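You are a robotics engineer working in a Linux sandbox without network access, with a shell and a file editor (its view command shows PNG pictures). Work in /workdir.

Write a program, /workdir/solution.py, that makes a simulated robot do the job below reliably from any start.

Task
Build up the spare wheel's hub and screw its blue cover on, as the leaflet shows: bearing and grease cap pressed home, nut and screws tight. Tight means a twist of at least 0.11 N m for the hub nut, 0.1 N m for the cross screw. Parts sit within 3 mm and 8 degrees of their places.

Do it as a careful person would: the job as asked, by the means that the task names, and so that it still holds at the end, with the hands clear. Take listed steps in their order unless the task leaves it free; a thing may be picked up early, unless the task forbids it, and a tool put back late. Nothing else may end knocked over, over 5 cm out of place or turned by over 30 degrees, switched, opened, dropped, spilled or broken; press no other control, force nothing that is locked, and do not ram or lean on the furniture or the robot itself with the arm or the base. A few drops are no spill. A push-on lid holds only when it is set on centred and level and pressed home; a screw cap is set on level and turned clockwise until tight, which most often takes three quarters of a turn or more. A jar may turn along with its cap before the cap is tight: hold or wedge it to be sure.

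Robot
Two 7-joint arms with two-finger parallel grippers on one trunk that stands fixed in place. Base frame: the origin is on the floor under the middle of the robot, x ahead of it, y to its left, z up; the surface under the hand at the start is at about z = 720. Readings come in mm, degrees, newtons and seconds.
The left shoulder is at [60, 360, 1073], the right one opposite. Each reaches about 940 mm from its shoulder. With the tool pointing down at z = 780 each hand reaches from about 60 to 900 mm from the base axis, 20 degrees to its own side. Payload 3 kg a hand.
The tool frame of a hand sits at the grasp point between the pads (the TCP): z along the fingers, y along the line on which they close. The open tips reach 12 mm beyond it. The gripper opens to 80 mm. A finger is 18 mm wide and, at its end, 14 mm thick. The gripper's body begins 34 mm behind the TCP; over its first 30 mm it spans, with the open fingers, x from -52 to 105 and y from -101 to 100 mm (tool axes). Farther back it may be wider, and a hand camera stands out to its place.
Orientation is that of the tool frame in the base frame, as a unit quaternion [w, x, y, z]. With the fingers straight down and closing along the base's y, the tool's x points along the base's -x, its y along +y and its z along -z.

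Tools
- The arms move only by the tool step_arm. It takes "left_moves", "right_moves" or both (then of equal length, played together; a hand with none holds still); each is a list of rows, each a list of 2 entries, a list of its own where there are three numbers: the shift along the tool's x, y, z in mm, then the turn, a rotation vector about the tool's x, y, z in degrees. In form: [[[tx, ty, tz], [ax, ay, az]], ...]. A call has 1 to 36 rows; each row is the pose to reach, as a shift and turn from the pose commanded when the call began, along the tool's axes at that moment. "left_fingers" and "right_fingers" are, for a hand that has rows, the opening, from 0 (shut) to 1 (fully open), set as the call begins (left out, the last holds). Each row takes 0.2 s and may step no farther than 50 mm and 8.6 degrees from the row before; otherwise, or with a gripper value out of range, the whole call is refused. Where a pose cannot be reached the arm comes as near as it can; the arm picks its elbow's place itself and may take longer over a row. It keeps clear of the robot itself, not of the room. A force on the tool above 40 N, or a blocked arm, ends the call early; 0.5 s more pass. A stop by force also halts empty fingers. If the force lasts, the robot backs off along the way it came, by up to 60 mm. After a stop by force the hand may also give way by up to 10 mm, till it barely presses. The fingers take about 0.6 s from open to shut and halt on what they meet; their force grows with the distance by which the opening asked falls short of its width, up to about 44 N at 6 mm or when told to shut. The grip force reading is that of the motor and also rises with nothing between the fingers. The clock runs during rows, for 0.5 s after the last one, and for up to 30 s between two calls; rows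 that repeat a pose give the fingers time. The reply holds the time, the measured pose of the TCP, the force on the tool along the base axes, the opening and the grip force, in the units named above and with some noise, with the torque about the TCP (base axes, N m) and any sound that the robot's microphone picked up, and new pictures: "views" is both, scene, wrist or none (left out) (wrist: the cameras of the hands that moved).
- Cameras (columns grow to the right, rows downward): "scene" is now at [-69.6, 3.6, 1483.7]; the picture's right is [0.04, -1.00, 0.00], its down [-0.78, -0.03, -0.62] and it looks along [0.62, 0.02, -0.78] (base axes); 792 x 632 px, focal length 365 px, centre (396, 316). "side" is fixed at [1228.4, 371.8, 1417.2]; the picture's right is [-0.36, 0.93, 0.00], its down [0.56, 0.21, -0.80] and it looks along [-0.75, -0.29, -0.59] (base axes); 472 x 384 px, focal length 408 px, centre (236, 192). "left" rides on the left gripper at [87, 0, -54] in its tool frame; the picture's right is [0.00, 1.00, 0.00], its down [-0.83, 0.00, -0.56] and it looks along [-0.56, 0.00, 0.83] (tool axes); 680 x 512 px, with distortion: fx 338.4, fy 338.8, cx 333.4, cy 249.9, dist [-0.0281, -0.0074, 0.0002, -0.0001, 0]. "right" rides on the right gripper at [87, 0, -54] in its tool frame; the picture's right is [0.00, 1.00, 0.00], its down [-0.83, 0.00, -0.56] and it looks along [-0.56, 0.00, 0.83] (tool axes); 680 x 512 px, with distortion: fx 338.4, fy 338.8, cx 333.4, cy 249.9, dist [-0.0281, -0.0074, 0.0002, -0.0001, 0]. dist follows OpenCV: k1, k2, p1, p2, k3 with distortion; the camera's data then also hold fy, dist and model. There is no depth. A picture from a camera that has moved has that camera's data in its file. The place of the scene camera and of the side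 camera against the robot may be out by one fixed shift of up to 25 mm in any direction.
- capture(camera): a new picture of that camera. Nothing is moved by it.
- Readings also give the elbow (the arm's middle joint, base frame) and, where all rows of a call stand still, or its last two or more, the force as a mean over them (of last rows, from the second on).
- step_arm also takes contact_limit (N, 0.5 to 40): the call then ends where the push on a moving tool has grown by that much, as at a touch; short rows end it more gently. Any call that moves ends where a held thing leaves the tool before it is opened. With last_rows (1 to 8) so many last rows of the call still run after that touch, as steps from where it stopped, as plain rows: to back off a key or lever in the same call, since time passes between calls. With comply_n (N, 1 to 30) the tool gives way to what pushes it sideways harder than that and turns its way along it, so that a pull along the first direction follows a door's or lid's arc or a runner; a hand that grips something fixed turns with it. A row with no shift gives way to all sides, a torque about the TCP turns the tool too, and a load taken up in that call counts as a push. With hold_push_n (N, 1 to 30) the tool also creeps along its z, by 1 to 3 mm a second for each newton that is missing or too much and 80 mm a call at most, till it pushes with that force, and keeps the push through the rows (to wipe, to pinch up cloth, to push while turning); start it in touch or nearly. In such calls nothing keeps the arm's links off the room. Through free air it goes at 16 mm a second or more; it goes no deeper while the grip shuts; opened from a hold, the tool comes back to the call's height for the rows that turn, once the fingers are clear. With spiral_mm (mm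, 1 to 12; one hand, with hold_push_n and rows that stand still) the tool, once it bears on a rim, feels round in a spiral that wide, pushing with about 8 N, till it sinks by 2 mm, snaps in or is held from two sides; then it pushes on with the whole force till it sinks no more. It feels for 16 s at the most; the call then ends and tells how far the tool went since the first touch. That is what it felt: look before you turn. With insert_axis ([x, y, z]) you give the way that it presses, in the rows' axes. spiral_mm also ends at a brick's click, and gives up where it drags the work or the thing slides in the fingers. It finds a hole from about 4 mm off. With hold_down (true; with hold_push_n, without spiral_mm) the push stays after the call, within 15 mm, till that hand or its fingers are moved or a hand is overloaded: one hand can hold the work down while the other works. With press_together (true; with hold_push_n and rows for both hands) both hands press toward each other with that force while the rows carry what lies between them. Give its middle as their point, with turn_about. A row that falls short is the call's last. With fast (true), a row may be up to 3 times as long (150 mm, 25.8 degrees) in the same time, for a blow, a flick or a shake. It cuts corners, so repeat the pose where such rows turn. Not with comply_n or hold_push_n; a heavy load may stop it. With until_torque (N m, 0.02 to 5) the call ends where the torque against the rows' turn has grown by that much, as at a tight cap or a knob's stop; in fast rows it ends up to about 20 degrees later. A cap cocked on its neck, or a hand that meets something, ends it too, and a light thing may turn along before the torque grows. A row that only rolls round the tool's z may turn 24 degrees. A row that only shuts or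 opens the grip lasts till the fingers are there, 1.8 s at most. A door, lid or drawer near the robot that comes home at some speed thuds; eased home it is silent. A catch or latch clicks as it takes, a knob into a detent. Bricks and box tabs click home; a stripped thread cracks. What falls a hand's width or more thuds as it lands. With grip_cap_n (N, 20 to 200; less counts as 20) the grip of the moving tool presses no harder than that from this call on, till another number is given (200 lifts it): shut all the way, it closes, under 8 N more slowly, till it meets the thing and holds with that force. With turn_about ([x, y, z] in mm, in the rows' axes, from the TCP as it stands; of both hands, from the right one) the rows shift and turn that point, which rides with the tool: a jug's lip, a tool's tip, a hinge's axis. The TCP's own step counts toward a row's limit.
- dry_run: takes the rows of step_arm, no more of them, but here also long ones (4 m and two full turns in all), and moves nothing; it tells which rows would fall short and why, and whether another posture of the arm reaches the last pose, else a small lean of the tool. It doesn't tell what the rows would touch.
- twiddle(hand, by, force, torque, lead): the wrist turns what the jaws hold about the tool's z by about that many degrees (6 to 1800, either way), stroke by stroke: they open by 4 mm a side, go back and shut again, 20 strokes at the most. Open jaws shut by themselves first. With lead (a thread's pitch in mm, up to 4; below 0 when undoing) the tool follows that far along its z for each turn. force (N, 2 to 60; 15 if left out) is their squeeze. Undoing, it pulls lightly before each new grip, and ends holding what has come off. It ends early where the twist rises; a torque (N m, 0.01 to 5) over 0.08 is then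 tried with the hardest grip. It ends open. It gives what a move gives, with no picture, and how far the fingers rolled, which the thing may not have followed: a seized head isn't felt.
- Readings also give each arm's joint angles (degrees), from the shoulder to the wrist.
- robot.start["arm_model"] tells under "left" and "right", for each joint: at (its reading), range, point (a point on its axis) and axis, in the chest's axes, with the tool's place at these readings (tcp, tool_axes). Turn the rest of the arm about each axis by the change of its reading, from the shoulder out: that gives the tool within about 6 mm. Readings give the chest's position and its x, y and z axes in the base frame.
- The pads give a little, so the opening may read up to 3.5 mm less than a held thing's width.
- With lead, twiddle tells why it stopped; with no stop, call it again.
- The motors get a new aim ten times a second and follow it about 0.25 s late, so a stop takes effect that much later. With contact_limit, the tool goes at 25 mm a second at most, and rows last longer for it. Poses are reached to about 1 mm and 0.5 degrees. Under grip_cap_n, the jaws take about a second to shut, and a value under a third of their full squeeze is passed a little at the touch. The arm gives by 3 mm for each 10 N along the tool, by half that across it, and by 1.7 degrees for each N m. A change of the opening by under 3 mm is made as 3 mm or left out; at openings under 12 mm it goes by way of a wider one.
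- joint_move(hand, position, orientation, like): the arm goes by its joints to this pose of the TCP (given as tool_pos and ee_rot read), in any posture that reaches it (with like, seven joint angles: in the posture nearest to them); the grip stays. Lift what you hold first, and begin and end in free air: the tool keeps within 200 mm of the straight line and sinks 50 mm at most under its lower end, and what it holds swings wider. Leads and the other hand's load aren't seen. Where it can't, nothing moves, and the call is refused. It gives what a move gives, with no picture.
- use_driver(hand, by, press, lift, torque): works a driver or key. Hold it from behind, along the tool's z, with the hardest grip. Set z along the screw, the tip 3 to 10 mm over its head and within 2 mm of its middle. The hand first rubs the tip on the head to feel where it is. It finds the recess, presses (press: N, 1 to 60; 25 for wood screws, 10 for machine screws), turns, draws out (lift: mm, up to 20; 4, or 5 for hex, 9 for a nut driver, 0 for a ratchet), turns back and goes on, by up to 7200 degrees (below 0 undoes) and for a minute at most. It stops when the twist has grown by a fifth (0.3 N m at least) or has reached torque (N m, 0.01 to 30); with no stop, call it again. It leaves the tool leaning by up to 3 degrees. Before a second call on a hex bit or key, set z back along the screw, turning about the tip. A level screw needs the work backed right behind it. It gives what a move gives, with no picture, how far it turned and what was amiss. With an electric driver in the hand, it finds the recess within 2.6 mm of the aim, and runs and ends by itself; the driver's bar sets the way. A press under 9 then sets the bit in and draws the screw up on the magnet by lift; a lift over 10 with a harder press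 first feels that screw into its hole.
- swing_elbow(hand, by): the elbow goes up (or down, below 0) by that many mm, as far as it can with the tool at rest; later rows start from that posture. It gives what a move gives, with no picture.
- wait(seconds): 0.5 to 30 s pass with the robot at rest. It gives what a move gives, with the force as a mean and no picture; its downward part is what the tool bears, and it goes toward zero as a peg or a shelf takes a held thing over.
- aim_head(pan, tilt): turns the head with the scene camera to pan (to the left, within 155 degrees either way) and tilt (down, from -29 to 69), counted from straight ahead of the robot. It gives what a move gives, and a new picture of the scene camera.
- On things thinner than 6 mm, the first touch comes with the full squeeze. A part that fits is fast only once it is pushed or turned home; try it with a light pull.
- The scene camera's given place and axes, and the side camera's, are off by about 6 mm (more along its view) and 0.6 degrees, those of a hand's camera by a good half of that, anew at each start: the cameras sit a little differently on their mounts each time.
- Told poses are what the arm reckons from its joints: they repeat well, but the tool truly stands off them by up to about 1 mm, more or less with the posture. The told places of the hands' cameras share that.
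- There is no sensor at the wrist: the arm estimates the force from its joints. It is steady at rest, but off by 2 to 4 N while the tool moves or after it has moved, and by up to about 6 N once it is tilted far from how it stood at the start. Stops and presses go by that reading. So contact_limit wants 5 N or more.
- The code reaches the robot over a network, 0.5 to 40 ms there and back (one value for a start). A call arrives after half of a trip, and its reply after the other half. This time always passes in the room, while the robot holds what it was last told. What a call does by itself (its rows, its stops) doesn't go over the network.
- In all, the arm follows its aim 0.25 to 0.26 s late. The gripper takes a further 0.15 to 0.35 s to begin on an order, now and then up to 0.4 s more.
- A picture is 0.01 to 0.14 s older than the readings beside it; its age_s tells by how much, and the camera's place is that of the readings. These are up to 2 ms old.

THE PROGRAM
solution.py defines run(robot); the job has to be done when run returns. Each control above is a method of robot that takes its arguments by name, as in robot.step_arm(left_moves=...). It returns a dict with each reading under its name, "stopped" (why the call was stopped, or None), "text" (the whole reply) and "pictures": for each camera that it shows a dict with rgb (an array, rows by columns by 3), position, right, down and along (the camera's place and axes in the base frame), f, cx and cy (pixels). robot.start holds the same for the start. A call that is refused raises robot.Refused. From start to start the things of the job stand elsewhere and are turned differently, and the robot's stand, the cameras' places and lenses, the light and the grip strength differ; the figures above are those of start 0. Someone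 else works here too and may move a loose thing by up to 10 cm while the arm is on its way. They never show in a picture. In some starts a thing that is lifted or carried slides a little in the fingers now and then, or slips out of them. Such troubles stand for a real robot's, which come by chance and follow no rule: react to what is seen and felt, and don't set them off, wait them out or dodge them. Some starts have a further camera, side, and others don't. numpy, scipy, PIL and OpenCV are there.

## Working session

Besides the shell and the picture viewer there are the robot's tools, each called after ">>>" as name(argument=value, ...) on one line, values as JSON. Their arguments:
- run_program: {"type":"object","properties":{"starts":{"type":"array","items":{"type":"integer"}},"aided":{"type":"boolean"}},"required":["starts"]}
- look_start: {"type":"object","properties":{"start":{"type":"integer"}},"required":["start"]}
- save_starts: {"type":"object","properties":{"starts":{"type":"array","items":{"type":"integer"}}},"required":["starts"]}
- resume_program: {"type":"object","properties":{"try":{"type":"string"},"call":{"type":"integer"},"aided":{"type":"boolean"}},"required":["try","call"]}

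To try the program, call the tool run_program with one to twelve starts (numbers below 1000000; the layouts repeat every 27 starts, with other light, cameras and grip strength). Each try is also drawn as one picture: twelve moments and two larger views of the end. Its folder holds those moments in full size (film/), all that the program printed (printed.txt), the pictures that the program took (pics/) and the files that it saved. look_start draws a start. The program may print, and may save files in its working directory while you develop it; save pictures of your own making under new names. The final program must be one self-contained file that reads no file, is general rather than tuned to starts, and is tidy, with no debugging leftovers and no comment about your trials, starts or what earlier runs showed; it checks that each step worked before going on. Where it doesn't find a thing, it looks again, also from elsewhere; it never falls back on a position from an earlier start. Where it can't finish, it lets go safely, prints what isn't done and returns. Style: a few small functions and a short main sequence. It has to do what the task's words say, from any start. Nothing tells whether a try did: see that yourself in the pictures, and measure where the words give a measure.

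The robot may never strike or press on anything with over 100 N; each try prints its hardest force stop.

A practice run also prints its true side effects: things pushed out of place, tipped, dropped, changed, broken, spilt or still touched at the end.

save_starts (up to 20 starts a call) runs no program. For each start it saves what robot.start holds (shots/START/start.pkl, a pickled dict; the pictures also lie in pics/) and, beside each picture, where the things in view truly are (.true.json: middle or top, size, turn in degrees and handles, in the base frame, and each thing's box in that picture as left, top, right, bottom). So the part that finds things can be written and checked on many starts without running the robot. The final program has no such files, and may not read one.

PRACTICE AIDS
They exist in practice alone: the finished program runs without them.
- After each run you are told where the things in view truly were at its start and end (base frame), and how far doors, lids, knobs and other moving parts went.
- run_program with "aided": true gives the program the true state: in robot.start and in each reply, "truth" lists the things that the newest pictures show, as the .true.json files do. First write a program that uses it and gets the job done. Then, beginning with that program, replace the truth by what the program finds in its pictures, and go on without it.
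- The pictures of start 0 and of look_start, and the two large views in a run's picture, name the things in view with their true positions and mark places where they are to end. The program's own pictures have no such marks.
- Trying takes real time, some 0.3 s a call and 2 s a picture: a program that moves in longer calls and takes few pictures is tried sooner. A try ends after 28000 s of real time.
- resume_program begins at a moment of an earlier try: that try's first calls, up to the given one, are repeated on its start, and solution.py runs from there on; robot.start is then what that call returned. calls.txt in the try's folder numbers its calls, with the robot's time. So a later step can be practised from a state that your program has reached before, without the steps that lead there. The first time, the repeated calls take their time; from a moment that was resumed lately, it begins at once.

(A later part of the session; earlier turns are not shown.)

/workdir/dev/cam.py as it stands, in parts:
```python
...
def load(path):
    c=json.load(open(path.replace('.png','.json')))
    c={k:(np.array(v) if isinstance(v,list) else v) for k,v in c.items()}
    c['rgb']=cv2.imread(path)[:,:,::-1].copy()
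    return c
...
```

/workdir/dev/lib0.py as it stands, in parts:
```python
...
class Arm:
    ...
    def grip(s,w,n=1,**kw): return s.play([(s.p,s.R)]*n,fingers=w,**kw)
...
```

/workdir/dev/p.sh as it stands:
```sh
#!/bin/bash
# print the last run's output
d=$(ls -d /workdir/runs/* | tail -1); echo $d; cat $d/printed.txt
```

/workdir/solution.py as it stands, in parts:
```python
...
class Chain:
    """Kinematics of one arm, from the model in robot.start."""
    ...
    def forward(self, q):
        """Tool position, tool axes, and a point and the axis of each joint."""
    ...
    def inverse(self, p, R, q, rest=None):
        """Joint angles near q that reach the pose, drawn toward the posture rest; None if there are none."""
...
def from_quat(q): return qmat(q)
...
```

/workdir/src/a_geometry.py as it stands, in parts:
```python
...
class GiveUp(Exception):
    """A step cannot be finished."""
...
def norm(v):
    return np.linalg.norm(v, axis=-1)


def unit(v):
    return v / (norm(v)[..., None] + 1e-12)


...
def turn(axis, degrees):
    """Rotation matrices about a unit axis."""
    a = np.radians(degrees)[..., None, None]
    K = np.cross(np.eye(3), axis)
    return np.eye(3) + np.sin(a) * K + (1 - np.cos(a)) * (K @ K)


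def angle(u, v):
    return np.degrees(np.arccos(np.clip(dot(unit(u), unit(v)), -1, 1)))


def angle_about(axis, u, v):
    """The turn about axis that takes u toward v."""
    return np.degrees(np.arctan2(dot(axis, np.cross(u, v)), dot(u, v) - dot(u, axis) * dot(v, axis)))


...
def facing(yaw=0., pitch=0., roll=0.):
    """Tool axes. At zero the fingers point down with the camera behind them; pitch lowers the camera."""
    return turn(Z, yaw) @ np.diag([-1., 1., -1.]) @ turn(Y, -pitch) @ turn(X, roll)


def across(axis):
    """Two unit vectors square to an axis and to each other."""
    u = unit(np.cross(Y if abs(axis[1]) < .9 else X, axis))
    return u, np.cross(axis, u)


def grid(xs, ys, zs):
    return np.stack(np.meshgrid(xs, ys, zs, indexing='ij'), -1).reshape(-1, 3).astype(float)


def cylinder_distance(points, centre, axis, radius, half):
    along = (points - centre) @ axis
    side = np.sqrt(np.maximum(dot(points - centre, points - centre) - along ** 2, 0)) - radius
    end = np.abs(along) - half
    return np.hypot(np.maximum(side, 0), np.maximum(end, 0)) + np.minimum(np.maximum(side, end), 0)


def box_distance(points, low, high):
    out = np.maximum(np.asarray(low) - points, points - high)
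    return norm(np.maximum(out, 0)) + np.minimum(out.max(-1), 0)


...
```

```bash
cd /workdir && cat > src/b_site.py <<'E'


# ---------------------------------------------------------------- the fixture and the hand

TABLE = 720.
BOARD = TABLE + 12
DISC = BOARD + 46                     # the wheel's floor, round the hub
BOARD_END, BOARD_SIDE, WALL = 230., 460., 485.
STANDS = [(-5., 274. + 47 * i) for i in range(4)]
POSTS = [(73.5 * sx, 73.5 * sy) for sx, sy in ((1, -1), (1, 1), (-1, -1), (-1, 1))]
PEG = (125., 280.)
CAMERA, SIGHT = np.array([87., 0, -54]), np.array([-.5627, 0, .8266])
TIP = 12.


class Site:
    """The wheel on its board and what stands round it. Its axes: x away from the robot, y toward the wall."""

    def __init__(self, centre):
        self.origin = np.array([centre[0], centre[1], 0.])
        self.axes = np.eye(3)
        self.wall = WALL
        self.parts = []

    def at(self, x, y, z):
        return self.origin + self.axes @ [x, y, z]

    def local(self, p):
        return (p - self.origin) @ self.axes

    def ground(self, p):
        x, y, _ = self.local(p)
        return BOARD if x < BOARD_END and y < BOARD_SIDE else TABLE

    def floor_distance(self, points):
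        p = self.local(points)
        return np.minimum(p[..., 2] - TABLE, box_distance(p, (-300, -500, 0), (BOARD_END, BOARD_SIDE, BOARD)))

    def distance(self, points):
        """How far points are from everything upright that stays where it is."""
        p = self.local(points)
        r, z = norm(p[..., :2]), p[..., 2]
        tyre = box_distance(np.stack([r, z], -1), (143, 0), (197, DISC + 28)) - 20
        rim = box_distance(np.stack([r, z], -1), (124, 0), (150, DISC + 46))
        leaflet = box_distance((p - (240, 0, TABLE)) @ turn(Y, 30.), (-5, -275, 0), (150, 165, 320))
        handle = cylinder_distance(p, np.array([-100, 272, 749]), Y, 18, 50)
        blade = cylinder_distance(p, np.array([-100, 375, 745]), Y, 6, 54)
        near = [self.wall - p[..., 1], tyre, rim, leaflet, handle, blade]
        near += [cylinder_distance(p, np.array([x, y, BOARD]), Z, 9, 10) for x, y in STANDS]
        near += [cylinder_distance(p, np.array([x, y, DISC]), Z, 11, 34) for x, y in POSTS]
        near.append(cylinder_distance(p, np.array([*PEG, BOARD]), Z, 8, 10))
        return np.min(near, axis=0)


def finger_points(gap):
    """Points on the finger whose pad stands gap to the tool's +y side (below 0: the other finger)."""
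    tip = grid(np.linspace(-9, 9, 5), np.linspace(0, 14, 4), (TIP, 6, -1, -9))
    stem = grid((-10.5, 0, 10.5), (3, 24), (-20, -30))
    return (np.r_[tip, stem] + abs(gap) * Y) * [1, np.sign(gap), 1]


BODY = np.r_[grid((-22, 22), np.linspace(-101, 101, 15), (-34,)), grid((0,), np.linspace(-101, 101, 15), (-34,)),
             grid((-32, 32), (-101, -50, 50, 101), (-70, -100)), grid((0,), (-112, 112), (-105,)),
             grid((-52, -38), (-12, 0, 12), (-45, -75)), grid((-66,), (-66, 66), (-115, -150)),
             grid((45, 62, 80, 96), (-15, 0, 15), (-49,)), grid((109,), (-15, 0, 15), (-69,))]


def hand_points(p, R, opening):
    points = np.r_[finger_points(opening / 2 + .01), finger_points(-opening / 2 - .01), BODY]
    return p[..., None, :] + points @ R.swapaxes(-1, -2)
E
cat > src/c_arm.py <<'E'


# ---------------------------------------------------------------- moving an arm

class Arm:
    """One arm. Every move is reckoned from the pose that was last measured."""

    def __init__(self, robot, side):
        self.robot, self.side, self.site = robot, side, None
        start = robot.start
        self.chain = Chain(start['arm_model'][side], np.array(start['chest position']), np.array(start['chest axes']))
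        self.read(start)

    def read(self, reply):
        def value(name):
            return np.array(reply[f'{self.side}_{name}'], float)
        self.reply, self.stopped = reply, reply.get('stopped')
        self.p, self.R = value('tool_pos'), Rot.from_quat(np.roll(value('ee_rot'), -1)).as_matrix()
        self.q, self.force, self.moment = value('joint angles'), value('force'), value('moment')
        self.opening = float(value('opening'))

    def rows(self, rows, opening=None, **options):
        if opening is not None:
            options[self.side + '_fingers'] = float(np.clip(opening / 80, 0, 1))
        self.read(self.robot.step_arm(**{self.side + '_moves': np.array(rows, float).tolist()}, **options))

    def hold(self, rows=1, **options):
        self.rows(np.zeros((rows, 2, 3)), **options)

    def move(self, p, R=None, step=45., **options):
        """A straight move. Tells whether it ran to its end."""
        R = self.R if R is None else R
        change = np.array([(p - self.p) @ self.R, Rot.from_matrix(self.R.T @ R).as_rotvec(degrees=True)])
        count = int(np.ceil(max(norm(change[0]) / step, norm(change[1]) / 8.4, 1)))
        self.rows([change * (i + 1) / count for i in range(min(count, 36))], **options)
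        if count > 36 and not self.stopped:
            return self.move(p, R, step, **options)
        return not self.stopped

    def settle(self, p, R, within=.45):
        """Creeps to a pose: the joints stick, so a move may end up to a millimetre off."""
        for _ in range(4):
            if norm(p - self.p) > within:
                self.move(self.p + .8 * (p - self.p), R)

    def spin(self, degrees, lead_in=0, **options):
        """Rolls the tool about its z, after lead_in rows that leave the fingers time."""
        count = int(np.ceil(abs(degrees) / options.pop('step', 23.9)))
        turns = np.r_[np.zeros(lead_in), np.arange(1, count + 1) / count * degrees]
        self.rows([[np.zeros(3), Z * a] for a in turns], **options)

    def link_clearance(self, q):
        _, _, points, axes = self.chain.forward(q)
        outward = axes[5] * (1 if self.side == 'left' else -1)
        balls = [points[3] + 60 * axes[3], points[3] - 60 * axes[3], points[5] + 30 * outward,
                 points[5] - 75 * outward, (points[3] + points[5]) / 2, points[6], points[6] + 40 * axes[6]]
        balls = np.array(balls)
        return np.minimum(self.site.distance(balls), self.site.floor_distance(balls)).min(0) - 57

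    def postures(self, p, R):
        """Joint angles that reach a pose clear of the room, the best first, and what they cost."""
        q = self.chain.inverse(p, R)
        margin = np.minimum(q - self.chain.low, self.chain.high - q)
        q, margin = q[margin.min(1) > 4], margin[margin.min(1) > 4]
        if not len(q):
            return q, np.zeros(0)
        clear = self.link_clearance(q)
        shoulder, _, _, elbow, _, wrist, _ = self.chain.forward(q)[2]
        swing = angle_about(unit(wrist - shoulder), Z, elbow - shoulder)
        cost = ((np.maximum(25 - margin, 0) / 15) ** 2).sum(1) + (np.maximum(50 - clear, 0) / 25) ** 2
        cost += (swing / 30) ** 2 + (q[:, 2] / 90) ** 2 + (q[:, 4] / 120) ** 2 + np.exp(-(q[:, 5] / 10) ** 2)
        order = [i for i in np.argsort(cost) if clear[i] > 12 and abs(swing[i]) < 60 and abs(q[i, 2]) < 100]
        return q[order], cost[order]

    def effort(self, p, R):
        costs = self.postures(p, R)[1]
        return costs[0] if len(costs) else np.inf

    def way_is_free(self, first, last):
        """Whether the joints can go straight from one posture to another."""
        q = np.linspace(first, last, 24)
        p, R, _, _ = self.chain.forward(q)
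        hand = hand_points(p, R, self.opening)
        near = np.minimum(self.site.distance(hand), self.site.floor_distance(hand) - 25).min(1)
        for part in self.site.parts:
            near = np.minimum(near, part.distance(hand).min(1))
        near = np.minimum(near, self.link_clearance(q))
        ramp = 2.5 * np.minimum(np.arange(24), np.arange(24)[::-1])
        needed = np.minimum(25, min(near[0], near[-1]) - 2 + ramp)
        stray = norm(np.cross(p - p[0], unit(p[-1] - p[0]))).max()
        return (near >= needed).all() and stray < 160 and p[:, 2].min() > min(p[0, 2], p[-1, 2]) - 35

    def by_joints(self, q, p=None, R=None):
        if p is None:
            p, R = (value[0] for value in self.chain.forward(q[None])[:2])
        orientation = np.roll(Rot.from_matrix(R).as_quat(), 1).tolist()
        try:
            self.read(self.robot.joint_move(hand=self.side, position=p.tolist(), orientation=orientation,
                                            like=q.tolist()))
        except self.robot.Refused:
            return False
        return not self.stopped

    def detours(self, p, R):
        """Postures to pass through where the straight way to a pose is not free."""
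        for rise, retreat in ((60, 0), (60, 60), (130, 60), (130, 150)):
            for place, axes in (((self.p + p) / 2, None), (p, R), (self.p, self.R), (self.site.at(30, 130, 0), None)):
                top = max(self.p[2], p[2]) + rise
                place = np.r_[place[:2], min(top, 1080)] - retreat * self.site.axes[:, 1]
                yield from self.postures(place, facing() if axes is None else axes)[0][:1]

    def travel(self, p, R):
        """Goes through free air to a pose, in a good posture. Tells whether it got there."""
        for q in self.postures(p, R)[0][:16:5]:
            if not self.way_is_free(self.q, q):
                via = next((v for v in self.detours(p, R) if self.way_is_free(self.q, v) and self.way_is_free(v, q)), None)
                if via is None or not self.by_joints(via):
                    continue
            if self.by_joints(q, p, R):
                return True
        return False
E
cat > dev/x3.py <<'E'

import pickle
np.set_printoptions(suppress=True,precision=2,linewidth=200)
STD=('time_s','tool_pos','ee_rot','_force','mean force','_moment','_opening','joint angles','_elbow','chest','head pan','joints allow','stops so far')
def extra(r): return ' ; '.join(l[:200] for l in r['text'].split('\n') if not any(k in l.split(':')[0] for k in STD))
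def st(A,tag): print(tag,'t',A.reply['time_s'],A.p.round(1),'F',A.force,'M',A.moment,'op',A.opening,'|',extra(A.reply))
def things(r):
    t=r['truth']; return t if isinstance(t,list) else t['things']
def tell(A,names):
    r=A.robot.capture(camera=A.side)
    T=[t for t in things(r) if t['name'] in names]
    print('   truth',[(t['name'],t['centre'],t['tilt'],t['yaw']) for t in T]); return T
def must(ok):
    if not ok: raise GiveUp('move failed')
E
cat > dev/e9.py <<'E'
def run(robot):
    if 'arm_model' not in robot.start:
        d=pickle.load(open('/workdir/shots/7/start.pkl','rb')); robot.start['arm_model']=d['arm_model']
    L=Arm(robot,'left'); R=Arm(robot,'right'); S=L.site=R.site=Site((437.4,214.5))
    L.move(S.at(0,0,880)); must(L.travel(S.at(0,0,880),facing(-120))); L.move(S.at(0,0,826)); L.settle(S.at(0,0,826),facing(-120)); st(L,'at nut')
    T=tell(L,['hub nut'])
    for k in range(6):
        L.spin(240,lead_in=5,opening=0,until_torque=.25) if 0 else None
        break
    print(L.q); q0=L.q[6]; L.spin(20); print(L.q[6]-q0, angle_about(Z,facing(-120)[:,1],L.R[:,1]))
    L.move(S.at(0,0,826),facing(-60)); L.move(S.at(0,0,826),facing(21)); 
    z=826
    for k in range(7):
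        L.hold(4,opening=0); m0=L.moment[2]; q0=L.q[6]
        L.spin(180,until_torque=.25); st(L,'stroke %d turned %.0f m0 %.2f'%(k,L.q[6]-q0,m0))
        if L.stopped: break
        L.spin(-180,lead_in=4,opening=32); z-=.75; L.move(S.at(0,0,z))
    tell(L,['hub nut'])
    for k in range(14):
        L.spin(3); print(round(L.q[6]-q0,1),L.moment[2],L.opening,extra(L.reply))
    tell(L,['hub nut'])
E
cat > dev/mk.sh <<'E'
#!/bin/bash
# mk.sh extra files... : src modules + extras -> solution.py
cd /workdir; cat $(ls src/[a-y]*.py) "$@" > solution.py; python -m py_compile solution.py && wc -l solution.py
E
chmod +x dev/mk.sh; dev/mk.sh dev/x3.py dev/e9.py
```

```text
349 solution.py
```

>>> resume_program(try="009_start7", call=80, aided=true)

```text
start 7: the program ran to its end; ended at 241 s after 38 calls; force stops 0; side effects: fw nut is still touched; picture: runs/013_start7/film.png
truly, at the start (base frame, mm): spacer middle [601.0, 540.0, 737.0], turned -175.0 degrees; dust seal middle [652.0, 560.0, 735.0], turned -30.0 degrees; axle washer middle [562.0, 495.0, 743.0], turned -90.0 degrees; rubber bush middle [491.0, 645.0, 737.0], turned 145.0 degrees; rubber bush middle [460.0, 591.0, 737.0], turned -167.0 degrees; rubber bush middle [487.0, 536.0, 737.0], turned -90.0 degrees; rubber bush middle [605.0, 492.0, 737.0], turned -37.0 degrees; blue cover middle [452.0, -150.0, 772.0], turned -90.0 degrees; ball bearing middle [666.0, 471.0, 737.0], turned 89.0 degrees; hub nut middle [562.0, 555.0, 737.0], turned -90.0 degrees; grease cap middle [589.0, 654.0, 751.0], turned 146.0 degrees; cross screw middle [394.0, 619.0, 736.0], turned 20.0 degrees; cross screw middle [394.0, 589.0, 736.0], turned -82.0 degrees; cross screw middle [432.0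, 536.0, 743.0], turned -90.0 degrees; cross screw middle [432.0, 489.0, 743.0], turned -90.0 degrees; spare wheel middle [437.0, 215.0, 779.0], turned -90.0 degrees
truly, at the end (base frame, mm): spacer middle [437.0, 215.0, 798.0], turned -173.0 degrees; dust seal middle [437.0, 215.0, 797.0], turned -32.0 degrees; axle washer middle [437.0, 215.0, 805.0], turned -90.0 degrees; rubber bush middle [491.0, 645.0, 737.0], turned 145.0 degrees; rubber bush middle [460.0, 591.0, 737.0], turned -167.0 degrees; rubber bush middle [487.0, 536.0, 737.0], turned -90.0 degrees; rubber bush middle [605.0, 492.0, 737.0], turned -37.0 degrees; blue cover middle [452.0, -150.0, 772.0], turned -90.0 degrees; ball bearing middle [437.0, 215.0, 788.0], turned 33.0 degrees; hub nut middle [437.0, 215.0, 812.0], turned 133.0 degrees; grease cap middle [589.0, 654.0, 751.0], turned 146.0 degrees; spare wheel middle [437.0, 215.0, 779.0], turned -90.0 degrees; wheel board middle [432.0, 195.0, 738.0], turned -90.0 degrees; cross screwdriver middle [337.0, 540.0, 747.0], turned 90.0 degrees; old engine middle [586.0, -606.0, 852.0], turned -90.0 degrees; leaflet middle [810.0, 249.0, 853.0], turned -92.0 degrees
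at nut t 194.9 [437.7 214.6 825.8] F [-0.1  1.6  1. ] M [-0.16  0.07  0.1 ] op 40.0 | 
   truth [('hub nut', [437.0, 215.0, 815.0], 0, 171.0)]
[  4.4   8.1  15.2 155.   -6.7  17.2 -94.2]
-19.299999999999997 -20.376288000387607
stroke 0 turned -171 m0 0.05 t 204.6 [437.3 214.5 825.7] F [3.7 4.1 0.1] M [-0.14  0.13  0.07] op 17.9 | 
stroke 1 turned -171 m0 0.08 t 212.7 [437.4 214.6 824.5] F [0.1 3.1 0. ] M [-0.11 -0.01 -0.01] op 18.1 | 
stroke 2 turned -171 m0 0.02 t 221.0 [437.  214.6 824.4] F [-4.6  2.9  2.6] M [-0.01  0.07  0.  ] op 17.9 | 
stroke 3 turned -166 m0 -0.05 t 230.8 [437.7 214.7 823.2] F [-0.3  1.4 -0.8] M [-0.11  0.06  0.1 ] op 17.9 | stopped in row 8 (left hand): the torque grew by the amount asked; the commanded pose is now the measured one
   truth [('hub nut', [437.0, 215.0, 812.0], 0, 175.0)]
-169.2 0.06 17.9 
-172.0 0.09 17.9 
-174.9 0.08 17.9 
-177.4 0.05 17.9 
-180.0 0.03 17.9 
-182.9 0.03 17.9 
-185.9 0.02 17.9 
-188.5 -0.02 17.9 
-191.4 0.05 17.9 
-193.9 0.11 17.9 
-196.9 0.08 17.9 
-199.6 0.07 17.9 
-202.0 0.03 17.9 
-205.0 -0.07 17.9 
   truth [('hub nut', [437.0, 215.0, 812.0], 0, 133.0)]
```

```bash
cd /workdir && tail -3 runs/013_start7/calls.txt && cat > dev/e9.py <<'E'
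def setup(robot,k=7,c=(437.4,214.5)):
    if 'arm_model' not in robot.start:
        d=pickle.load(open('/workdir/shots/%d/start.pkl'%k,'rb')); robot.start['arm_model']=d['arm_model']
    L=Arm(robot,'left'); R=Arm(robot,'right'); S=L.site=R.site=Site(c); return L,R,S
def run(robot):
    L,R,S=setup(robot)
    L.spin(-240,lead_in=4,opening=32); L.move(S.at(0,0,822.5)); L.hold(4,opening=0); q0=L.q[6]
    for k in range(44):
        L.spin(6); print('%d:%.2f/%.1f'%(q0-L.q[6],L.moment[2],L.opening),extra(L.reply),end=' ')
        if k%8==7 or L.moment[2]>.3: tell(L,['hub nut'])
        if 'crack' in L.reply['text']: break
    tell(L,['hub nut'])
E
dev/mk.sh dev/x3.py dev/e9.py; sed -n '/^def setup/,/return L,R,S/p' dev/e9.py >> dev/x3.py
```

```text
116 240.3 s step_arm
117 241.0 s step_arm
118 241.0 s capture
340 solution.py
```

>>> resume_program(try="013_start7", call=117, aided=true)

```text
start 7: the program ran to its end; ended at 281 s after 56 calls; force stops 0; side effects: fw nut is still touched; picture: runs/014_start7/film.png
truly, at the start (base frame, mm): spacer middle [601.0, 540.0, 737.0], turned -175.0 degrees; dust seal middle [652.0, 560.0, 735.0], turned -30.0 degrees; axle washer middle [562.0, 495.0, 743.0], turned -90.0 degrees; rubber bush middle [491.0, 645.0, 737.0], turned 145.0 degrees; rubber bush middle [460.0, 591.0, 737.0], turned -167.0 degrees; rubber bush middle [487.0, 536.0, 737.0], turned -90.0 degrees; rubber bush middle [605.0, 492.0, 737.0], turned -37.0 degrees; blue cover middle [452.0, -150.0, 772.0], turned -90.0 degrees; ball bearing middle [666.0, 471.0, 737.0], turned 89.0 degrees; hub nut middle [562.0, 555.0, 737.0], turned -90.0 degrees; grease cap middle [589.0, 654.0, 751.0], turned 146.0 degrees; cross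 screw middle [394.0, 619.0, 736.0], turned 20.0 degrees; cross screw middle [394.0, 589.0, 736.0], turned -82.0 degrees; cross screw middle [432.0, 536.0, 743.0], turned -90.0 degrees; cross screw middle [432.0, 489.0, 743.0], turned -90.0 degrees; spare wheel middle [437.0, 215.0, 779.0], turned -90.0 degrees
truly, at the end (base frame, mm): spacer middle [437.0, 215.0, 798.0], turned -173.0 degrees; dust seal middle [437.0, 215.0, 797.0], turned -32.0 degrees; axle washer middle [436.0, 215.0, 805.0], turned -90.0 degrees; rubber bush middle [491.0, 645.0, 737.0], turned 145.0 degrees; rubber bush middle [460.0, 591.0, 737.0], turned -167.0 degrees; rubber bush middle [487.0, 536.0, 737.0], turned -90.0 degrees; rubber bush middle [605.0, 492.0, 737.0], turned -37.0 degrees; blue cover middle [452.0, -150.0, 772.0], turned -90.0 degrees; ball bearing middle [437.0, 215.0, 788.0], turned 33.0 degrees; hub nut middle [437.0, 215.0, 811.0], turned -120.0 degrees; grease cap middle [589.0, 654.0, 751.0], turned 146.0 degrees; spare wheel middle [437.0, 215.0, 779.0], turned -90.0 degrees; wheel board middle [432.0, 195.0, 738.0], turned -90.0 degrees; cross screwdriver middle [337.0, 540.0, 747.0], turned 90.0 degrees; old engine middle [586.0, -606.0, 852.0], turned -90.0 degrees; leaflet middle [810.0, 249.0, 853.0], turned -92.0 degrees
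5:-0.02/18.2  11:0.04/18.2  17:0.01/18.2  23:0.07/18.2  29:0.00/18.2  34:0.12/18.2  40:-0.02/18.2  46:0.05/18.2     truth [('hub nut', [437.0, 215.0, 812.0], 0, 85.0)]
51:0.00/18.2  57:-0.04/18.2  63:-0.05/18.2  68:-0.10/18.2  74:0.08/18.2  80:0.00/18.2  86:0.20/18.2  91:0.21/18.2     truth [('hub nut', [437.0, 215.0, 812.0], 0, 37.0)]
97:0.05/18.2  103:0.16/18.2  108:0.08/18.2  114:0.03/18.2  119:0.05/18.2  125:-0.02/18.2  131:0.00/18.2  136:-0.06/18.2     truth [('hub nut', [437.0, 215.0, 812.0], 0, -11.0)]
142:-0.06/18.2  148:-0.03/18.2  153:-0.01/18.2  158:0.09/18.2  164:0.09/18.2  169:0.03/18.2  175:0.04/18.2  181:-0.04/18.2     truth [('hub nut', [437.0, 215.0, 811.0], 0, -59.0)]
187:0.13/18.2  192:0.20/18.2  198:0.07/18.2  203:0.03/18.2  209:0.01/18.2  214:-0.05/18.2  220:0.00/18.2  225:0.16/18.2     truth [('hub nut', [437.0, 215.0, 811.0], 0, -107.0)]
230:0.22/18.2  235:0.31/18.2     truth [('hub nut', [437.0, 215.0, 811.0], 0, -118.0)]
240:0.87/18.6     truth [('hub nut', [437.0, 215.0, 811.0], 0, -120.0)]
245:0.61/19.5     truth [('hub nut', [437.0, 215.0, 811.0], 0, -120.0)]
   truth [('hub nut', [437.0, 215.0, 811.0], 0, -120.0)]
```

```bash
cd /workdir
tail -2 runs/014_start7/calls.txt; cat >> dev/x3.py <<'E'
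def pick(A,p,R,opening,**kw):
    p=np.array(p,float); up=p+Z*25-R[:,2]*35
    must(A.travel(up,R)); A.move(p-R[:,2]*12,R,opening=opening); A.settle(p-R[:,2]*12,R); A.move(p,R,step=6); A.settle(p,R)
    A.hold(3,opening=0,**kw); st(A,'gripped'); A.move(up,R)
E
cat > dev/e9.py <<'E'
def run(robot):
    L,R,S=setup(robot); w=S.at(0,0,0)
    L.hold(3,opening=34); L.move(S.at(0,0,900))
    Q=facing(90,15); pick(L,[589,654,751+10],Q,70)
    Q=facing(-90,15); must(L.travel(S.at(0,0,900),Q)); L.move(S.at(0,0,778+45+29),Q); L.settle(S.at(0,0,778+45+29),Q); tell(L,['grease cap'])
    L.move(L.p-50*Z,step=4,contact_limit=8); st(L,'touch'); tell(L,['grease cap'])
    L.hold(3,opening=70); L.move(L.p+50*Z); L.move(L.p,facing(-90),opening=20); tell(L,['grease cap'])
    L.move(L.p-50*Z,step=4,contact_limit=8); st(L,'touch')
    for f in (10,20,30):
        L.hold(10,hold_push_n=f); st(L,'press%d'%f); tell(L,['grease cap'])
    L.move(L.p+70*Z); st(L,'up'); tell(L,['grease cap','hub nut'])
    for (x,y),b,Q in zip(POSTS,([605,492],[487,536],[460,591],[491,645]),(facing(0),facing(0),facing(90),facing(90,15))):
        pick(L,[*b,746.5],Q,30)
        Q=facing(0,0) if Q[2,2]<-.99 else facing(-90,15)
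        must(L.travel(S.at(x,y,870),Q)); p=S.at(x,y,810+14.5+4); L.move(p,Q); L.settle(p,Q)
        L.move(L.p-8*Z,step=1,contact_limit=6); st(L,'touch'); L.hold(3,opening=26); L.move(L.p+50*Z); tell(L,['rubber bush'])
    must(L.travel(S.at(0,380,950),facing()))
E
dev/mk.sh dev/x3.py dev/e9.py
```

```text
172 280.9 s capture
173 280.9 s capture
353 solution.py
```

>>> resume_program(try="014_start7", call=171, aided=true)

```text
start 7: the program ran to its end; ended at 421 s after 116 calls; force stops 4, the hardest at 63 N; side effects: none; picture: runs/015_start7/film.png
truly, at the start (base frame, mm): spacer middle [601.0, 540.0, 737.0], turned -175.0 degrees; dust seal middle [652.0, 560.0, 735.0], turned -30.0 degrees; axle washer middle [562.0, 495.0, 743.0], turned -90.0 degrees; rubber bush middle [491.0, 645.0, 737.0], turned 145.0 degrees; rubber bush middle [460.0, 591.0, 737.0], turned -167.0 degrees; rubber bush middle [487.0, 536.0, 737.0], turned -90.0 degrees; rubber bush middle [605.0, 492.0, 737.0], turned -37.0 degrees; blue cover middle [452.0, -150.0, 772.0], turned -90.0 degrees; ball bearing middle [666.0, 471.0, 737.0], turned 89.0 degrees; hub nut middle [562.0, 555.0, 737.0], turned -90.0 degrees; grease cap middle [589.0, 654.0, 751.0], turned 146.0 degrees; cross screw middle [394.0, 619.0, 736.0], turned 20.0 degrees; cross screw middle [394.0, 589.0, 736.0], turned -82.0 degrees; cross screw middle [432.0, 536.0, 743.0], turned -90.0 degrees; cross screw middle [432.0, 489.0, 743.0], turned -90.0 degrees; spare wheel middle [437.0, 215.0, 779.0], turned -90.0 degrees
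truly, at the end (base frame, mm): dust seal middle [437.0, 215.0, 797.0], turned -32.0 degrees; rubber bush middle [363.0, 288.0, 816.0], turned -36.0 degrees; rubber bush middle [452.0, 592.0, 737.0], turned -168.0 degrees; rubber bush middle [511.0, 288.0, 816.0], turned -90.0 degrees; rubber bush middle [511.0, 142.0, 816.0], turned -40.0 degrees; blue cover middle [452.0, -150.0, 772.0], turned -90.0 degrees; hub nut middle [437.0, 215.0, 811.0], turned -120.0 degrees; grease cap middle [437.0, 215.0, 803.0], turned -35.0 degrees; cross screwdriver middle [337.0, 540.0, 747.0], turned 90.0 degrees; old engine middle [586.0, -606.0, 852.0], turned -90.0 degrees; spare wheel middle [437.0, 215.0, 779.0], turned -90.0 degrees
.8 893.5] F [-1.   0.   0.2] M [-0.08 -0.02  0.03] op 19.9 | 
   truth [('hub nut', [437.0, 215.0, 811.0], 0, -120.0), ('grease cap', [437.0, 215.0, 803.0], 0, -35.0)]
gripped t 337.9 [604.8 492.5 746.8] F [-0.6  1.5  0.7] M [-0.24  0.16  0.01] op 9.4 | 
touch t 346.6 [510.8 141.1 826. ] F [-0.3  1.7  1.8] M [-0.21  0.07 -0.07] op 9.4 | stopped in row 7 (left hand): the force on the tool changed by as much as was asked; the commanded pose now lies on the row's line, as far along as the tool got
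   truth [('rubber bush', [491.0, 645.0, 737.0], 0, 145.0), ('rubber bush', [460.0, 591.0, 737.0], 0, -167.0), ('rubber bush', [487.0, 536.0, 737.0], 0, -90.0), ('rubber bush', [511.0, 142.0, 816.0], 0, -40.0)]
gripped t 359.7 [486.5 535.6 746.5] F [-0.5  0.8  0.9] M [-0.14  0.12 -0.02] op 9.4 | 
touch t 366.4 [511.  288.5 825.9] F [-2.2  1.5  0.9] M [-0.31 -0.05 -0.05] op 9.4 | stopped in row 6 (left hand): the force on the tool changed by as much as was asked; the commanded pose now lies on the row's line, as far along as the tool got
   truth [('rubber bush', [491.0, 645.0, 737.0], 0, 145.0), ('rubber bush', [460.0, 591.0, 737.0], 0, -167.0), ('rubber bush', [511.0, 288.0, 816.0], 0, -90.0), ('rubber bush', [511.0, 142.0, 816.0], 0, -40.0)]
gripped t 383.8 [468.  591.8 753.5] F [31.1  1.1 -1.5] M [ 0.04 -0.4   0.17] op 24.4 | stopped in row 1 (left hand): the force on the tool passed its limit at 63 N (the readings are from after the stop); the commanded pose is now the measured one
touch t 393.3 [364.6 140.3 826. ] F [-1.3  0.1  4. ] M [-0.14 -0.03 -0.03] op 25.4 | stopped in row 5 (left hand): the force on the tool changed by as much as was asked; the commanded pose now lies on the row's line, as far along as the tool got
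   truth [('rubber bush', [491.0, 645.0, 737.0], 0, 145.0), ('rubber bush', [452.0, 592.0, 737.0], 0, -168.0), ('rubber bush', [511.0, 288.0, 816.0], 0, -90.0), ('rubber bush', [511.0, 142.0, 816.0], 0, -40.0)]
gripped t 404.3 [490.7 645.2 746.3] F [-0.4  1.6 -0.3] M [-0.13  0.02 -0.06] op 8.8 | 
touch t 416.2 [363.6 287.8 827.9] F [-0.2  1.3  1.3] M [-0.17 -0.02  0.02] op 8.8 | stopped in row 3 (left hand): the force on the tool passed its limit at 40 N (the readings are from after the stop); the commanded pose is now the measured one
   truth [('rubber bush', [363.0, 288.0, 816.0], 0, -36.0), ('rubber bush', [452.0, 592.0, 737.0], 0, -168.0), ('rubber bush', [511.0, 288.0, 816.0], 0, -90.0), ('rubber bush', [511.0, 142.0, 816.0], 0, -40.0)]
```

```bash
cd /workdir && dev/p.sh | cut -c1-330 | head -20;  tail -2 runs/015_start7/calls.txt
```

```text
/workdir/runs/015_start7
gripped t 299.8 [589.1 653.7 760.7] F [0.2 1.3 2. ] M [-0.1  -0.02 -0.05] op 50.4 | 
   truth [('grease cap', [437.0, 214.0, 843.0], 1, -35.0)]
touch t 313.0 [437.3 214.9 813.5] F [-2.   0.7  2. ] M [-0.1   0.04  0.06] op 50.4 | stopped in row 12 (left hand): the force on the tool changed by as much as was asked; the commanded pose now lies on the row's line, as far along as the tool got
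   truth [('grease cap', [437.0, 215.0, 804.0], 1, -35.0)]
   truth [('grease cap', [437.0, 215.0, 804.0], 0, -35.0)]
touch t 319.4 [437.6 213.9 836. ] F [-1.3  1.1  2. ] M [-0.11 -0.06 -0.01] op 19.9 | stopped in row 9 (left hand): the force on the tool changed by as much as was asked; the commanded pose now lies on the row's line, as far along as the tool got
press10 t 322.0 [437.8 213.6 835.6] F [-3.6  2.4  9.5] M [-0.06  0.01  0.  ] op 20.0 | 
   truth [('grease cap', [437.0, 215.0, 804.0], 1, -35.0)]
press20 t 324.5 [437.9 213.8 834.6] F [-6.5  1.5 19.5] M [-0.14 -0.05 -0.03] op 19.8 | heard: snap
   truth [('grease cap', [437.0, 215.0, 803.0], 0, -35.0)]
press30 t 327.1 [438.  213.8 834.5] F [-9.7  3.1 30.4] M [-0.12  0.01 -0.03] op 19.8 | 
   truth [('grease cap', [437.0, 215.0, 803.0], 0, -35.0)]
up t 328.1 [437.6 213.8 893.5] F [-1.   0.   0.2] M [-0.08 -0.02  0.03] op 19.9 | 
   truth [('hub nut', [437.0, 215.0, 811.0], 0, -120.0), ('grease cap', [437.0, 215.0, 803.0], 0, -35.0)]
gripped t 337.9 [604.8 492.5 746.8] F [-0.6  1.5  0.7] M [-0.24  0.16  0.01] op 9.4 | 
touch t 346.6 [510.8 141.1 826. ] F [-0.3  1.7  1.8] M [-0.21  0.07 -0.07] op 9.4 | stopped in row 7 (left hand): the force on the tool changed by as much as was asked; the commanded pose now lies on the row's line, as far along as the tool got
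   truth [('rubber bush', [491.0, 645.0, 737.0], 0, 145.0), ('rubber bush', [460.0, 591.0, 737.0], 0, -167.0), ('rubber bush', [487.0, 536.0, 737.0], 0, -90.0), ('rubber bush', [511.0, 142.0, 816.0], 0, -40.0)]
gripped t 359.7 [486.5 535.6 746.5] F [-0.5  0.8  0.9] M [-0.14  0.12 -0.02] op 9.4 | 
touch t 366.4 [511.  288.5 825.9] F [-2.2  1.5  0.9] M [-0.31 -0.05 -0.05] op 9.4 | stopped in row 6 (left hand): the force on the tool changed by as much as was asked; the commanded pose now lies on the row's line, as far along as the tool got
286 418.7 s capture
287 421.5 s joint_move
```

```bash
cd /workdir
cat > src/d_parts.py <<'E'


# ---------------------------------------------------------------- the parts

class Kind:
    """A part's shape: cylinders (radius, from, to) along its axis, the widest first, and how hard it is held."""

    def __init__(self, name, bodies, bore=0., squeeze=None, two_sided=True):
        self.name, self.bodies, self.bore, self.two_sided = name, bodies, bore, two_sided
        self.radius = bodies[0][0]
        self.half = bodies[0][2]
        self.shut = 0. if squeeze is None else 2 * self.radius - squeeze


BEARING = Kind('bearing', [(16, -5, 5)], bore=6)
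SPACER = Kind('spacer', [(10, -5, 5)], bore=6.5)
SEAL = Kind('dust seal', [(17, -3.5, 3.5)], bore=10.5, squeeze=5)
WASHER = Kind('washer', [(12, -1, 1)], bore=6.5)
NUT = Kind('hub nut', [(10.3, -5, 5)], bore=6)
CAP = Kind('grease cap', [(25.5, -19.5, 19.5)], two_sided=False)
BUSH = Kind('rubber bush', [(8, -5, 5)], bore=3.2, squeeze=4)
SCREW = Kind('screw', [(5.5, 7, 11), (2.6, -11, 7)], two_sided=False)


class Part:
    """A part where it was seen; axis points to its top."""

    def __init__(self, kind, centre, axis=Z):
        self.kind, self.centre, self.axis = kind, np.array(centre, float), unit(np.array(axis, float))
        if kind.two_sided and self.axis[2] < 0:
            self.axis = -self.axis

    @property
    def tilt(self):
        return angle(self.axis, Z)

    def distance(self, points):
        return np.min([cylinder_distance(points, self.centre + self.axis * (a + b) / 2, self.axis, r, (b - a) / 2)
                       for r, a, b in self.kind.bodies], axis=0)

    def depth(self, way=Z):
        """How far the part reaches from its centre against a direction."""
        c = self.axis @ way
        return max(r * np.sqrt(max(1 - c * c, 0)) - min(a * c, b * c) for r, a, b in self.kind.bodies)
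E
cat > src/h_grasp.py <<'E'


# ---------------------------------------------------------------- planning a grasp

class Grasp:
    def __init__(self, part, p, R, opening):
        self.part, self.p, self.R, self.opening = part, p, R, opening
        self.offset, self.axis = (part.centre - p) @ R, part.axis @ R
        self.way_in = unit(R[:, 2] - Z)

    def before(self, distance):
        return self.p - self.way_in * distance


def room(site, p, R, opening, parts):
    """For rows of tool poses: the hand's clearance from what is fixed, and from the loose parts."""
    hand = hand_points(p, R, opening)
    fixed = np.minimum(site.distance(hand), site.floor_distance(hand) + 2.2).min(-1)
    near = [part for part in parts if norm(part.centre - p).min() < 160]
    return fixed, np.min([part.distance(hand).min(-1) for part in near] + [fixed + 50], axis=0)


def grasp_poses(site, part, leans, lowest):
    """Tool poses that have the part's widest side between the pads, and the length of that side which they hold."""
    kind, (u, v) = part.kind, across(part.axis)
    level = unit(np.cross(part.axis, Z)) if part.tilt > 5 else site.axes[:, 0]
    level = unit(level - part.axis * (level @ part.axis))
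    around, lean, sideways = grid(np.arange(0, 360, 10), leans, (-5, -2.5, 0, 2.5, 5)).T
    y = turn(part.axis, around) @ level
    z = -part.axis * np.cos(np.radians(lean))[:, None] - np.cross(y, part.axis) * np.sin(np.radians(lean))[:, None]
    R = np.stack([np.cross(y, z), y, z], -1)
    keep = (z[:, 2] < -.6) & (np.abs(y[:, 2]) < .3)
    R, sideways, lean = R[keep], sideways[keep], lean[keep]
    _, a, b = kind.bodies[0]
    a = max(a, b - 22)
    line = part.centre + np.linspace(a, b, 21)[:, None] * part.axis
    p = line[10] - R[:, :, 0] * sideways[:, None] - R[:, :, 2] * (TIP - max((b - a) / 2, 4.5))
    half = kind.radius + 5
    corners = p[:, None] + grid((-9, 9), (-half - 14, -half, half, half + 14), (TIP,)) @ R.swapaxes(1, 2)
    short = 1.2 - site.floor_distance(corners).min(1)
    if part.tilt < 30:
        short = np.maximum(short, lowest - ((corners - part.centre) @ part.axis).min(1) - kind.half)
    p = p - R[:, :, 2] * (np.maximum(short, 0) / -R[:, 2, 2])[:, None]
    on_pad = (line - p[:, None]) @ R
    held = ((np.abs(on_pad[..., 0]) < 7.5) & (on_pad[..., 2] < TIP - 1) & (on_pad[..., 2] > -7)).mean(1)
    return p, R, lean, sideways, held * (b - a) / min(b - a, 8)


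def grasps(arm, part, leans, lowest=-9.):
    """Grasps that are free and in reach, the best first. leans: the allowed angles between tool and part."""
    site = arm.site
    others = [other for other in site.parts if other is not part]
    p, R, lean, sideways, hold = grasp_poses(site, part, leans, lowest)
    cost = (angle(R[:, :, 2], -Z) / 30) ** 2 + (R[:, 2, 1] / .12) ** 2 + (sideways / 5) ** 2
    cost += 6 * (1 - np.minimum(hold, 1)) ** 2 + np.where(hold < .4, np.inf, 0)
    body = p[:, None] + BODY @ R.swapaxes(1, 2)
    cost[(site.local(body)[..., 1].max(1) > site.wall - 2.5) | (site.floor_distance(body).min(1) < 2)] = np.inf
    order = np.argsort(cost)[:min(np.isfinite(cost).sum(), 700)]
    if not len(order):
        return
    p, R, cost, opening = p[order], R[order], cost[order], 2 * part.kind.radius + 10
    for back in (0, 12, 35):
        fixed, loose = room(site, p - unit(R[:, :, 2] - Z) * back, R, opening, others)
        cost += (np.maximum(7 - fixed, 0) / 3) ** 2 + (np.maximum(6 - loose, 0) / 3) ** 2
        cost[(fixed < 2.4) | (loose < .5)] = np.inf
    order = np.argsort(cost)[:np.isfinite(cost).sum()]
    for batch in range(0, min(len(order), 240), 40):
        rated = sorted((cost[i] + .6 * arm.effort(p[i], R[i]), i) for i in order[batch:batch + 40])
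        for total, i in rated:
            grasp = Grasp(part, p[i], R[i], opening)
            if np.isfinite(total) and np.isfinite(arm.effort(grasp.before(50), R[i])):
                yield grasp
E
cat >> dev/x3.py <<'E'
KINDS={'ball bearing':BEARING,'spacer':SPACER,'dust seal':SEAL,'axle washer':WASHER,'hub nut':NUT,'grease cap':CAP,'rubber bush':BUSH,'cross screw':SCREW}
def take(A,g):
    must(A.travel(g.before(50),g.R)); A.move(g.before(14),g.R,opening=g.opening); A.settle(g.before(14),g.R); A.move(g.p,g.R,step=4); A.settle(g.p,g.R)
    A.hold(3,opening=g.part.kind.shut); st(A,'gripped'); g.offset=(g.part.centre-A.p)@A.R; A.move(g.before(50),g.R)
E
cat > dev/e9.py <<'E'
def run(robot):
    L,R,S=setup(robot)
    b=Part(BUSH,[452,592,737]); S.parts=[b,Part(SCREW,[432,536,743]),Part(SCREW,[432,489,743])]
    g=next(grasps(L,b,np.arange(-30,31,5),3)); print(g.p,g.R.round(2).tolist(),g.offset); take(L,g)
    x,y=POSTS[2]; Q=turn(Z,angle_about(Z,g.R[:,1],Y))@g.R
    p=S.at(x,y,816+3)-Q@g.offset; must(L.travel(p+40*Z,Q)); L.move(p,Q); L.settle(p,Q); L.move(p-2.7*Z,step=1); st(L,'down'); L.hold(3,opening=26); L.move(L.p+50*Z); tell(L,['rubber bush'])
    must(L.travel(S.at(0,340,950),facing()))
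    c=np.array([452,-150,787.]); Q=facing(0)
    must(R.travel(c+60*Z,Q)); R.move(c+15*Z,Q,opening=70); R.move(c+2*Z,Q,step=3,contact_limit=6); R.settle(c+2*Z,Q); st(R,'at knob'); R.hold(3,opening=0); st(R,'grip')
    R.move(c+120*Z,Q); st(R,'lift'); tell(R,['blue cover']); R.move(S.at(0,0,907),Q); R.move(S.at(0,0,862),Q); R.settle(S.at(0,0,862),Q); tell(R,['blue cover'])
    R.move(R.p-25*Z,step=2,contact_limit=8); st(R,'touch'); R.hold(3,opening=70); R.move(R.p+60*Z); tell(R,['blue cover','rubber bush']); must(R.travel(np.array([420,-360,1080.]),Q))
    x,y=POSTS[1]; Q=facing(0,-34); must(L.travel(S.at(x,y,823)-Q@(CAMERA+SIGHT*125),Q)); L.hold(2,opening=80); tell(L,['blue cover'])
    s=S.parts[2]; g=next(grasps(L,s,[0])); print(g.p,g.offset); take(L,g); tell(L,['cross screw'])
    Q=facing(0); p=S.at(x,y,823+11+4)-Q@g.offset; must(L.travel(p+30*Z,Q)); L.move(p,Q); L.settle(p,Q); tell(L,['cross screw'])
    L.move(L.p-25*Z,step=2,contact_limit=6); st(L,'touch'); tell(L,['cross screw'])
E
dev/mk.sh dev/x3.py dev/e9.py
```

```text
471 solution.py
```

>>> resume_program(try="015_start7", call=287, aided=true)

```text
start 7: the program ran to its end; ended at 502 s after 68 calls; force stops 4, the hardest at 63 N; side effects: fw screw3 is still touched; picture: runs/016_start7/film.png
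truly, at the start (base frame, mm): spacer middle [601.0, 540.0, 737.0], turned -175.0 degrees; dust seal middle [652.0, 560.0, 735.0], turned -30.0 degrees; axle washer middle [562.0, 495.0, 743.0], turned -90.0 degrees; rubber bush middle [491.0, 645.0, 737.0], turned 145.0 degrees; rubber bush middle [460.0, 591.0, 737.0], turned -167.0 degrees; rubber bush middle [487.0, 536.0, 737.0], turned -90.0 degrees; rubber bush middle [605.0, 492.0, 737.0], turned -37.0 degrees; blue cover middle [452.0, -150.0, 772.0], turned -90.0 degrees; ball bearing middle [666.0, 471.0, 737.0], turned 89.0 degrees; hub nut middle [562.0, 555.0, 737.0], turned -90.0 degrees; grease cap middle [589.0, 654.0, 751.0], turned 146.0 degrees; cross screw middle [394.0, 619.0, 736.0], turned 20.0 degrees; cross screw middle [394.0, 589.0, 736.0], turned -82.0 degrees; cross screw middle [432.0, 536.0, 743.0], turned -90.0 degrees; cross screw middle [432.0, 489.0, 743.0], turned -90.0 degrees; spare wheel middle [437.0, 215.0, 779.0], turned -90.0 degrees
truly, at the end (base frame, mm): dust seal middle [437.0, 215.0, 797.0], turned -32.0 degrees; rubber bush middle [363.0, 288.0, 816.0], turned -36.0 degrees; rubber bush middle [363.0, 142.0, 816.0], turned 152.0 degrees; rubber bush middle [511.0, 288.0, 816.0], turned -90.0 degrees; rubber bush middle [511.0, 142.0, 816.0], turned -40.0 degrees; blue cover middle [438.0, 214.0, 837.0], turned -90.0 degrees; grease cap middle [437.0, 215.0, 803.0], turned -35.0 degrees; cross screw middle [510.0, 288.0, 822.0], turned 0.0 degrees; spare wheel middle [437.0, 215.0, 779.0], turned -90.0 degrees; wheel board middle [432.0, 195.0, 738.0], turned -90.0 degrees; leaflet middle [810.0, 249.0, 853.0], turned -92.0 degrees; cross screwdriver middle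 [337.0, 540.0, 747.0], turned 90.0 degrees; old engine middle [586.0, -606.0, 852.0], turned -90.0 degrees
[452. 592. 747.] [[-0.77, -0.64, -0.0], [-0.64, 0.77, -0.0], [0.0, 0.0, -1.0]] [ 0.  0. 10.]
gripped t 436.1 [452.1 592.  747.4] F [-1.5  1.8 -0.1] M [-0.23 -0.14  0.11] op 12.9 | 
down t 445.3 [363.2 141.3 826.8] F [-1.   0.7  0.6] M [-0.12 -0.02  0.06] op 12.9 | 
   truth [('rubber bush', [363.0, 288.0, 816.0], 0, -36.0), ('rubber bush', [363.0, 142.0, 816.0], 0, 152.0), ('rubber bush', [511.0, 288.0, 816.0], 0, -90.0), ('rubber bush', [511.0, 142.0, 816.0], 0, -40.0)]
at knob t 458.9 [ 451.5 -149.5  788.6] F [0.3 0.6 0.7] M [0.01 0.12 0.07] op 69.9 | 
grip t 460.6 [ 451.  -149.8  788.8] F [-1.6 -0.3  1. ] M [0.53 0.2  0.23] op 45.5 | 
lift t 462.5 [ 452.4 -149.1  907.5] F [-0.3  0.1 -2.8] M [0.1  0.14 0.06] op 45.5 | 
   truth [('blue cover', [453.0, -149.0, 890.0], 0, -90.0)]
   truth [('blue cover', [438.0, 215.0, 845.0], 0, -90.0)]
touch t 470.2 [437.5 214.7 853.8] F [-0.7 -0.5 -0.9] M [-0.12 -0.08  0.32] op 45.5 | stopped in row 7 (right hand): the force on the tool changed by as much as was asked; the commanded pose now lies on the row's line, as far along as the tool got
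   truth [('rubber bush', [363.0, 288.0, 816.0], 0, -36.0), ('rubber bush', [363.0, 142.0, 816.0], 0, 152.0), ('rubber bush', [511.0, 288.0, 816.0], 0, -90.0), ('rubber bush', [511.0, 142.0, 816.0], 0, -40.0), ('blue cover', [438.0, 214.0, 837.0], 0, -90.0)]
   truth [('blue cover', [438.0, 214.0, 837.0], 0, -90.0)]
[432.  489.  759.5] [ 0.   0.  16.5]
gripped t 491.6 [432.2 489.  759.7] F [-2.2  1.1  1.5] M [-0.25 -0.15 -0.11] op 9.8 | 
   truth [('cross screw', [395.0, 589.0, 736.0], 80, -27.0), ('cross screw', [432.0, 536.0, 743.0], 0, -90.0), ('cross screw', [431.0, 489.0, 792.0], 2, -90.0)]
   truth [('cross screw', [511.0, 288.0, 838.0], 1, 0.0)]
touch t 502.4 [510.6 288.2 838.5] F [-0.2 -0.6  0.3] M [-0.04  0.   -0.06] op 9.8 | stopped in row 10 (left hand): the force on the tool changed by as much as was asked; the commanded pose now lies on the row's line, as far along as the tool got
   truth [('cross screw', [510.0, 288.0, 822.0], 0, 0.0)]
```

```bash
cd /workdir && dev/p.sh | cut -c1-330 | head -12;  tail -2 runs/016_start7/calls.txt; ls runs/016_start7/pics | grep png | tail
```

```text
/workdir/runs/016_start7
[452. 592. 747.] [[-0.77, -0.64, -0.0], [-0.64, 0.77, -0.0], [0.0, 0.0, -1.0]] [ 0.  0. 10.]
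gripped t 436.1 [452.1 592.  747.4] F [-1.5  1.8 -0.1] M [-0.23 -0.14  0.11] op 12.9 | 
down t 445.3 [363.2 141.3 826.8] F [-1.   0.7  0.6] M [-0.12 -0.02  0.06] op 12.9 | 
   truth [('rubber bush', [363.0, 288.0, 816.0], 0, -36.0), ('rubber bush', [363.0, 142.0, 816.0], 0, 152.0), ('rubber bush', [511.0, 288.0, 816.0], 0, -90.0), ('rubber bush', [511.0, 142.0, 816.0], 0, -40.0)]
at knob t 458.9 [ 451.5 -149.5  788.6] F [0.3 0.6 0.7] M [0.01 0.12 0.07] op 69.9 | 
grip t 460.6 [ 451.  -149.8  788.8] F [-1.6 -0.3  1. ] M [0.53 0.2  0.23] op 45.5 | 
lift t 462.5 [ 452.4 -149.1  907.5] F [-0.3  0.1 -2.8] M [0.1  0.14 0.06] op 45.5 | 
   truth [('blue cover', [453.0, -149.0, 890.0], 0, -90.0)]
   truth [('blue cover', [438.0, 215.0, 845.0], 0, -90.0)]
touch t 470.2 [437.5 214.7 853.8] F [-0.7 -0.5 -0.9] M [-0.12 -0.08  0.32] op 45.5 | stopped in row 7 (right hand): the force on the tool changed by as much as was asked; the commanded pose now lies on the row's line, as far along as the tool got
   truth [('rubber bush', [363.0, 288.0, 816.0], 0, -36.0), ('rubber bush', [363.0, 142.0, 816.0], 0, 152.0), ('rubber bush', [511.0, 288.0, 816.0], 0, -90.0), ('rubber bush', [511.0, 142.0, 816.0], 0, -40.0), ('blue cover', [438.0, 214.0, 837.0], 0, -90.0)]
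354 502.4 s step_arm
355 502.4 s capture
353_left.png
365_right.png
371_right.png
375_right.png
379_left.png
389_left.png
396_left.png
398_left.png
```

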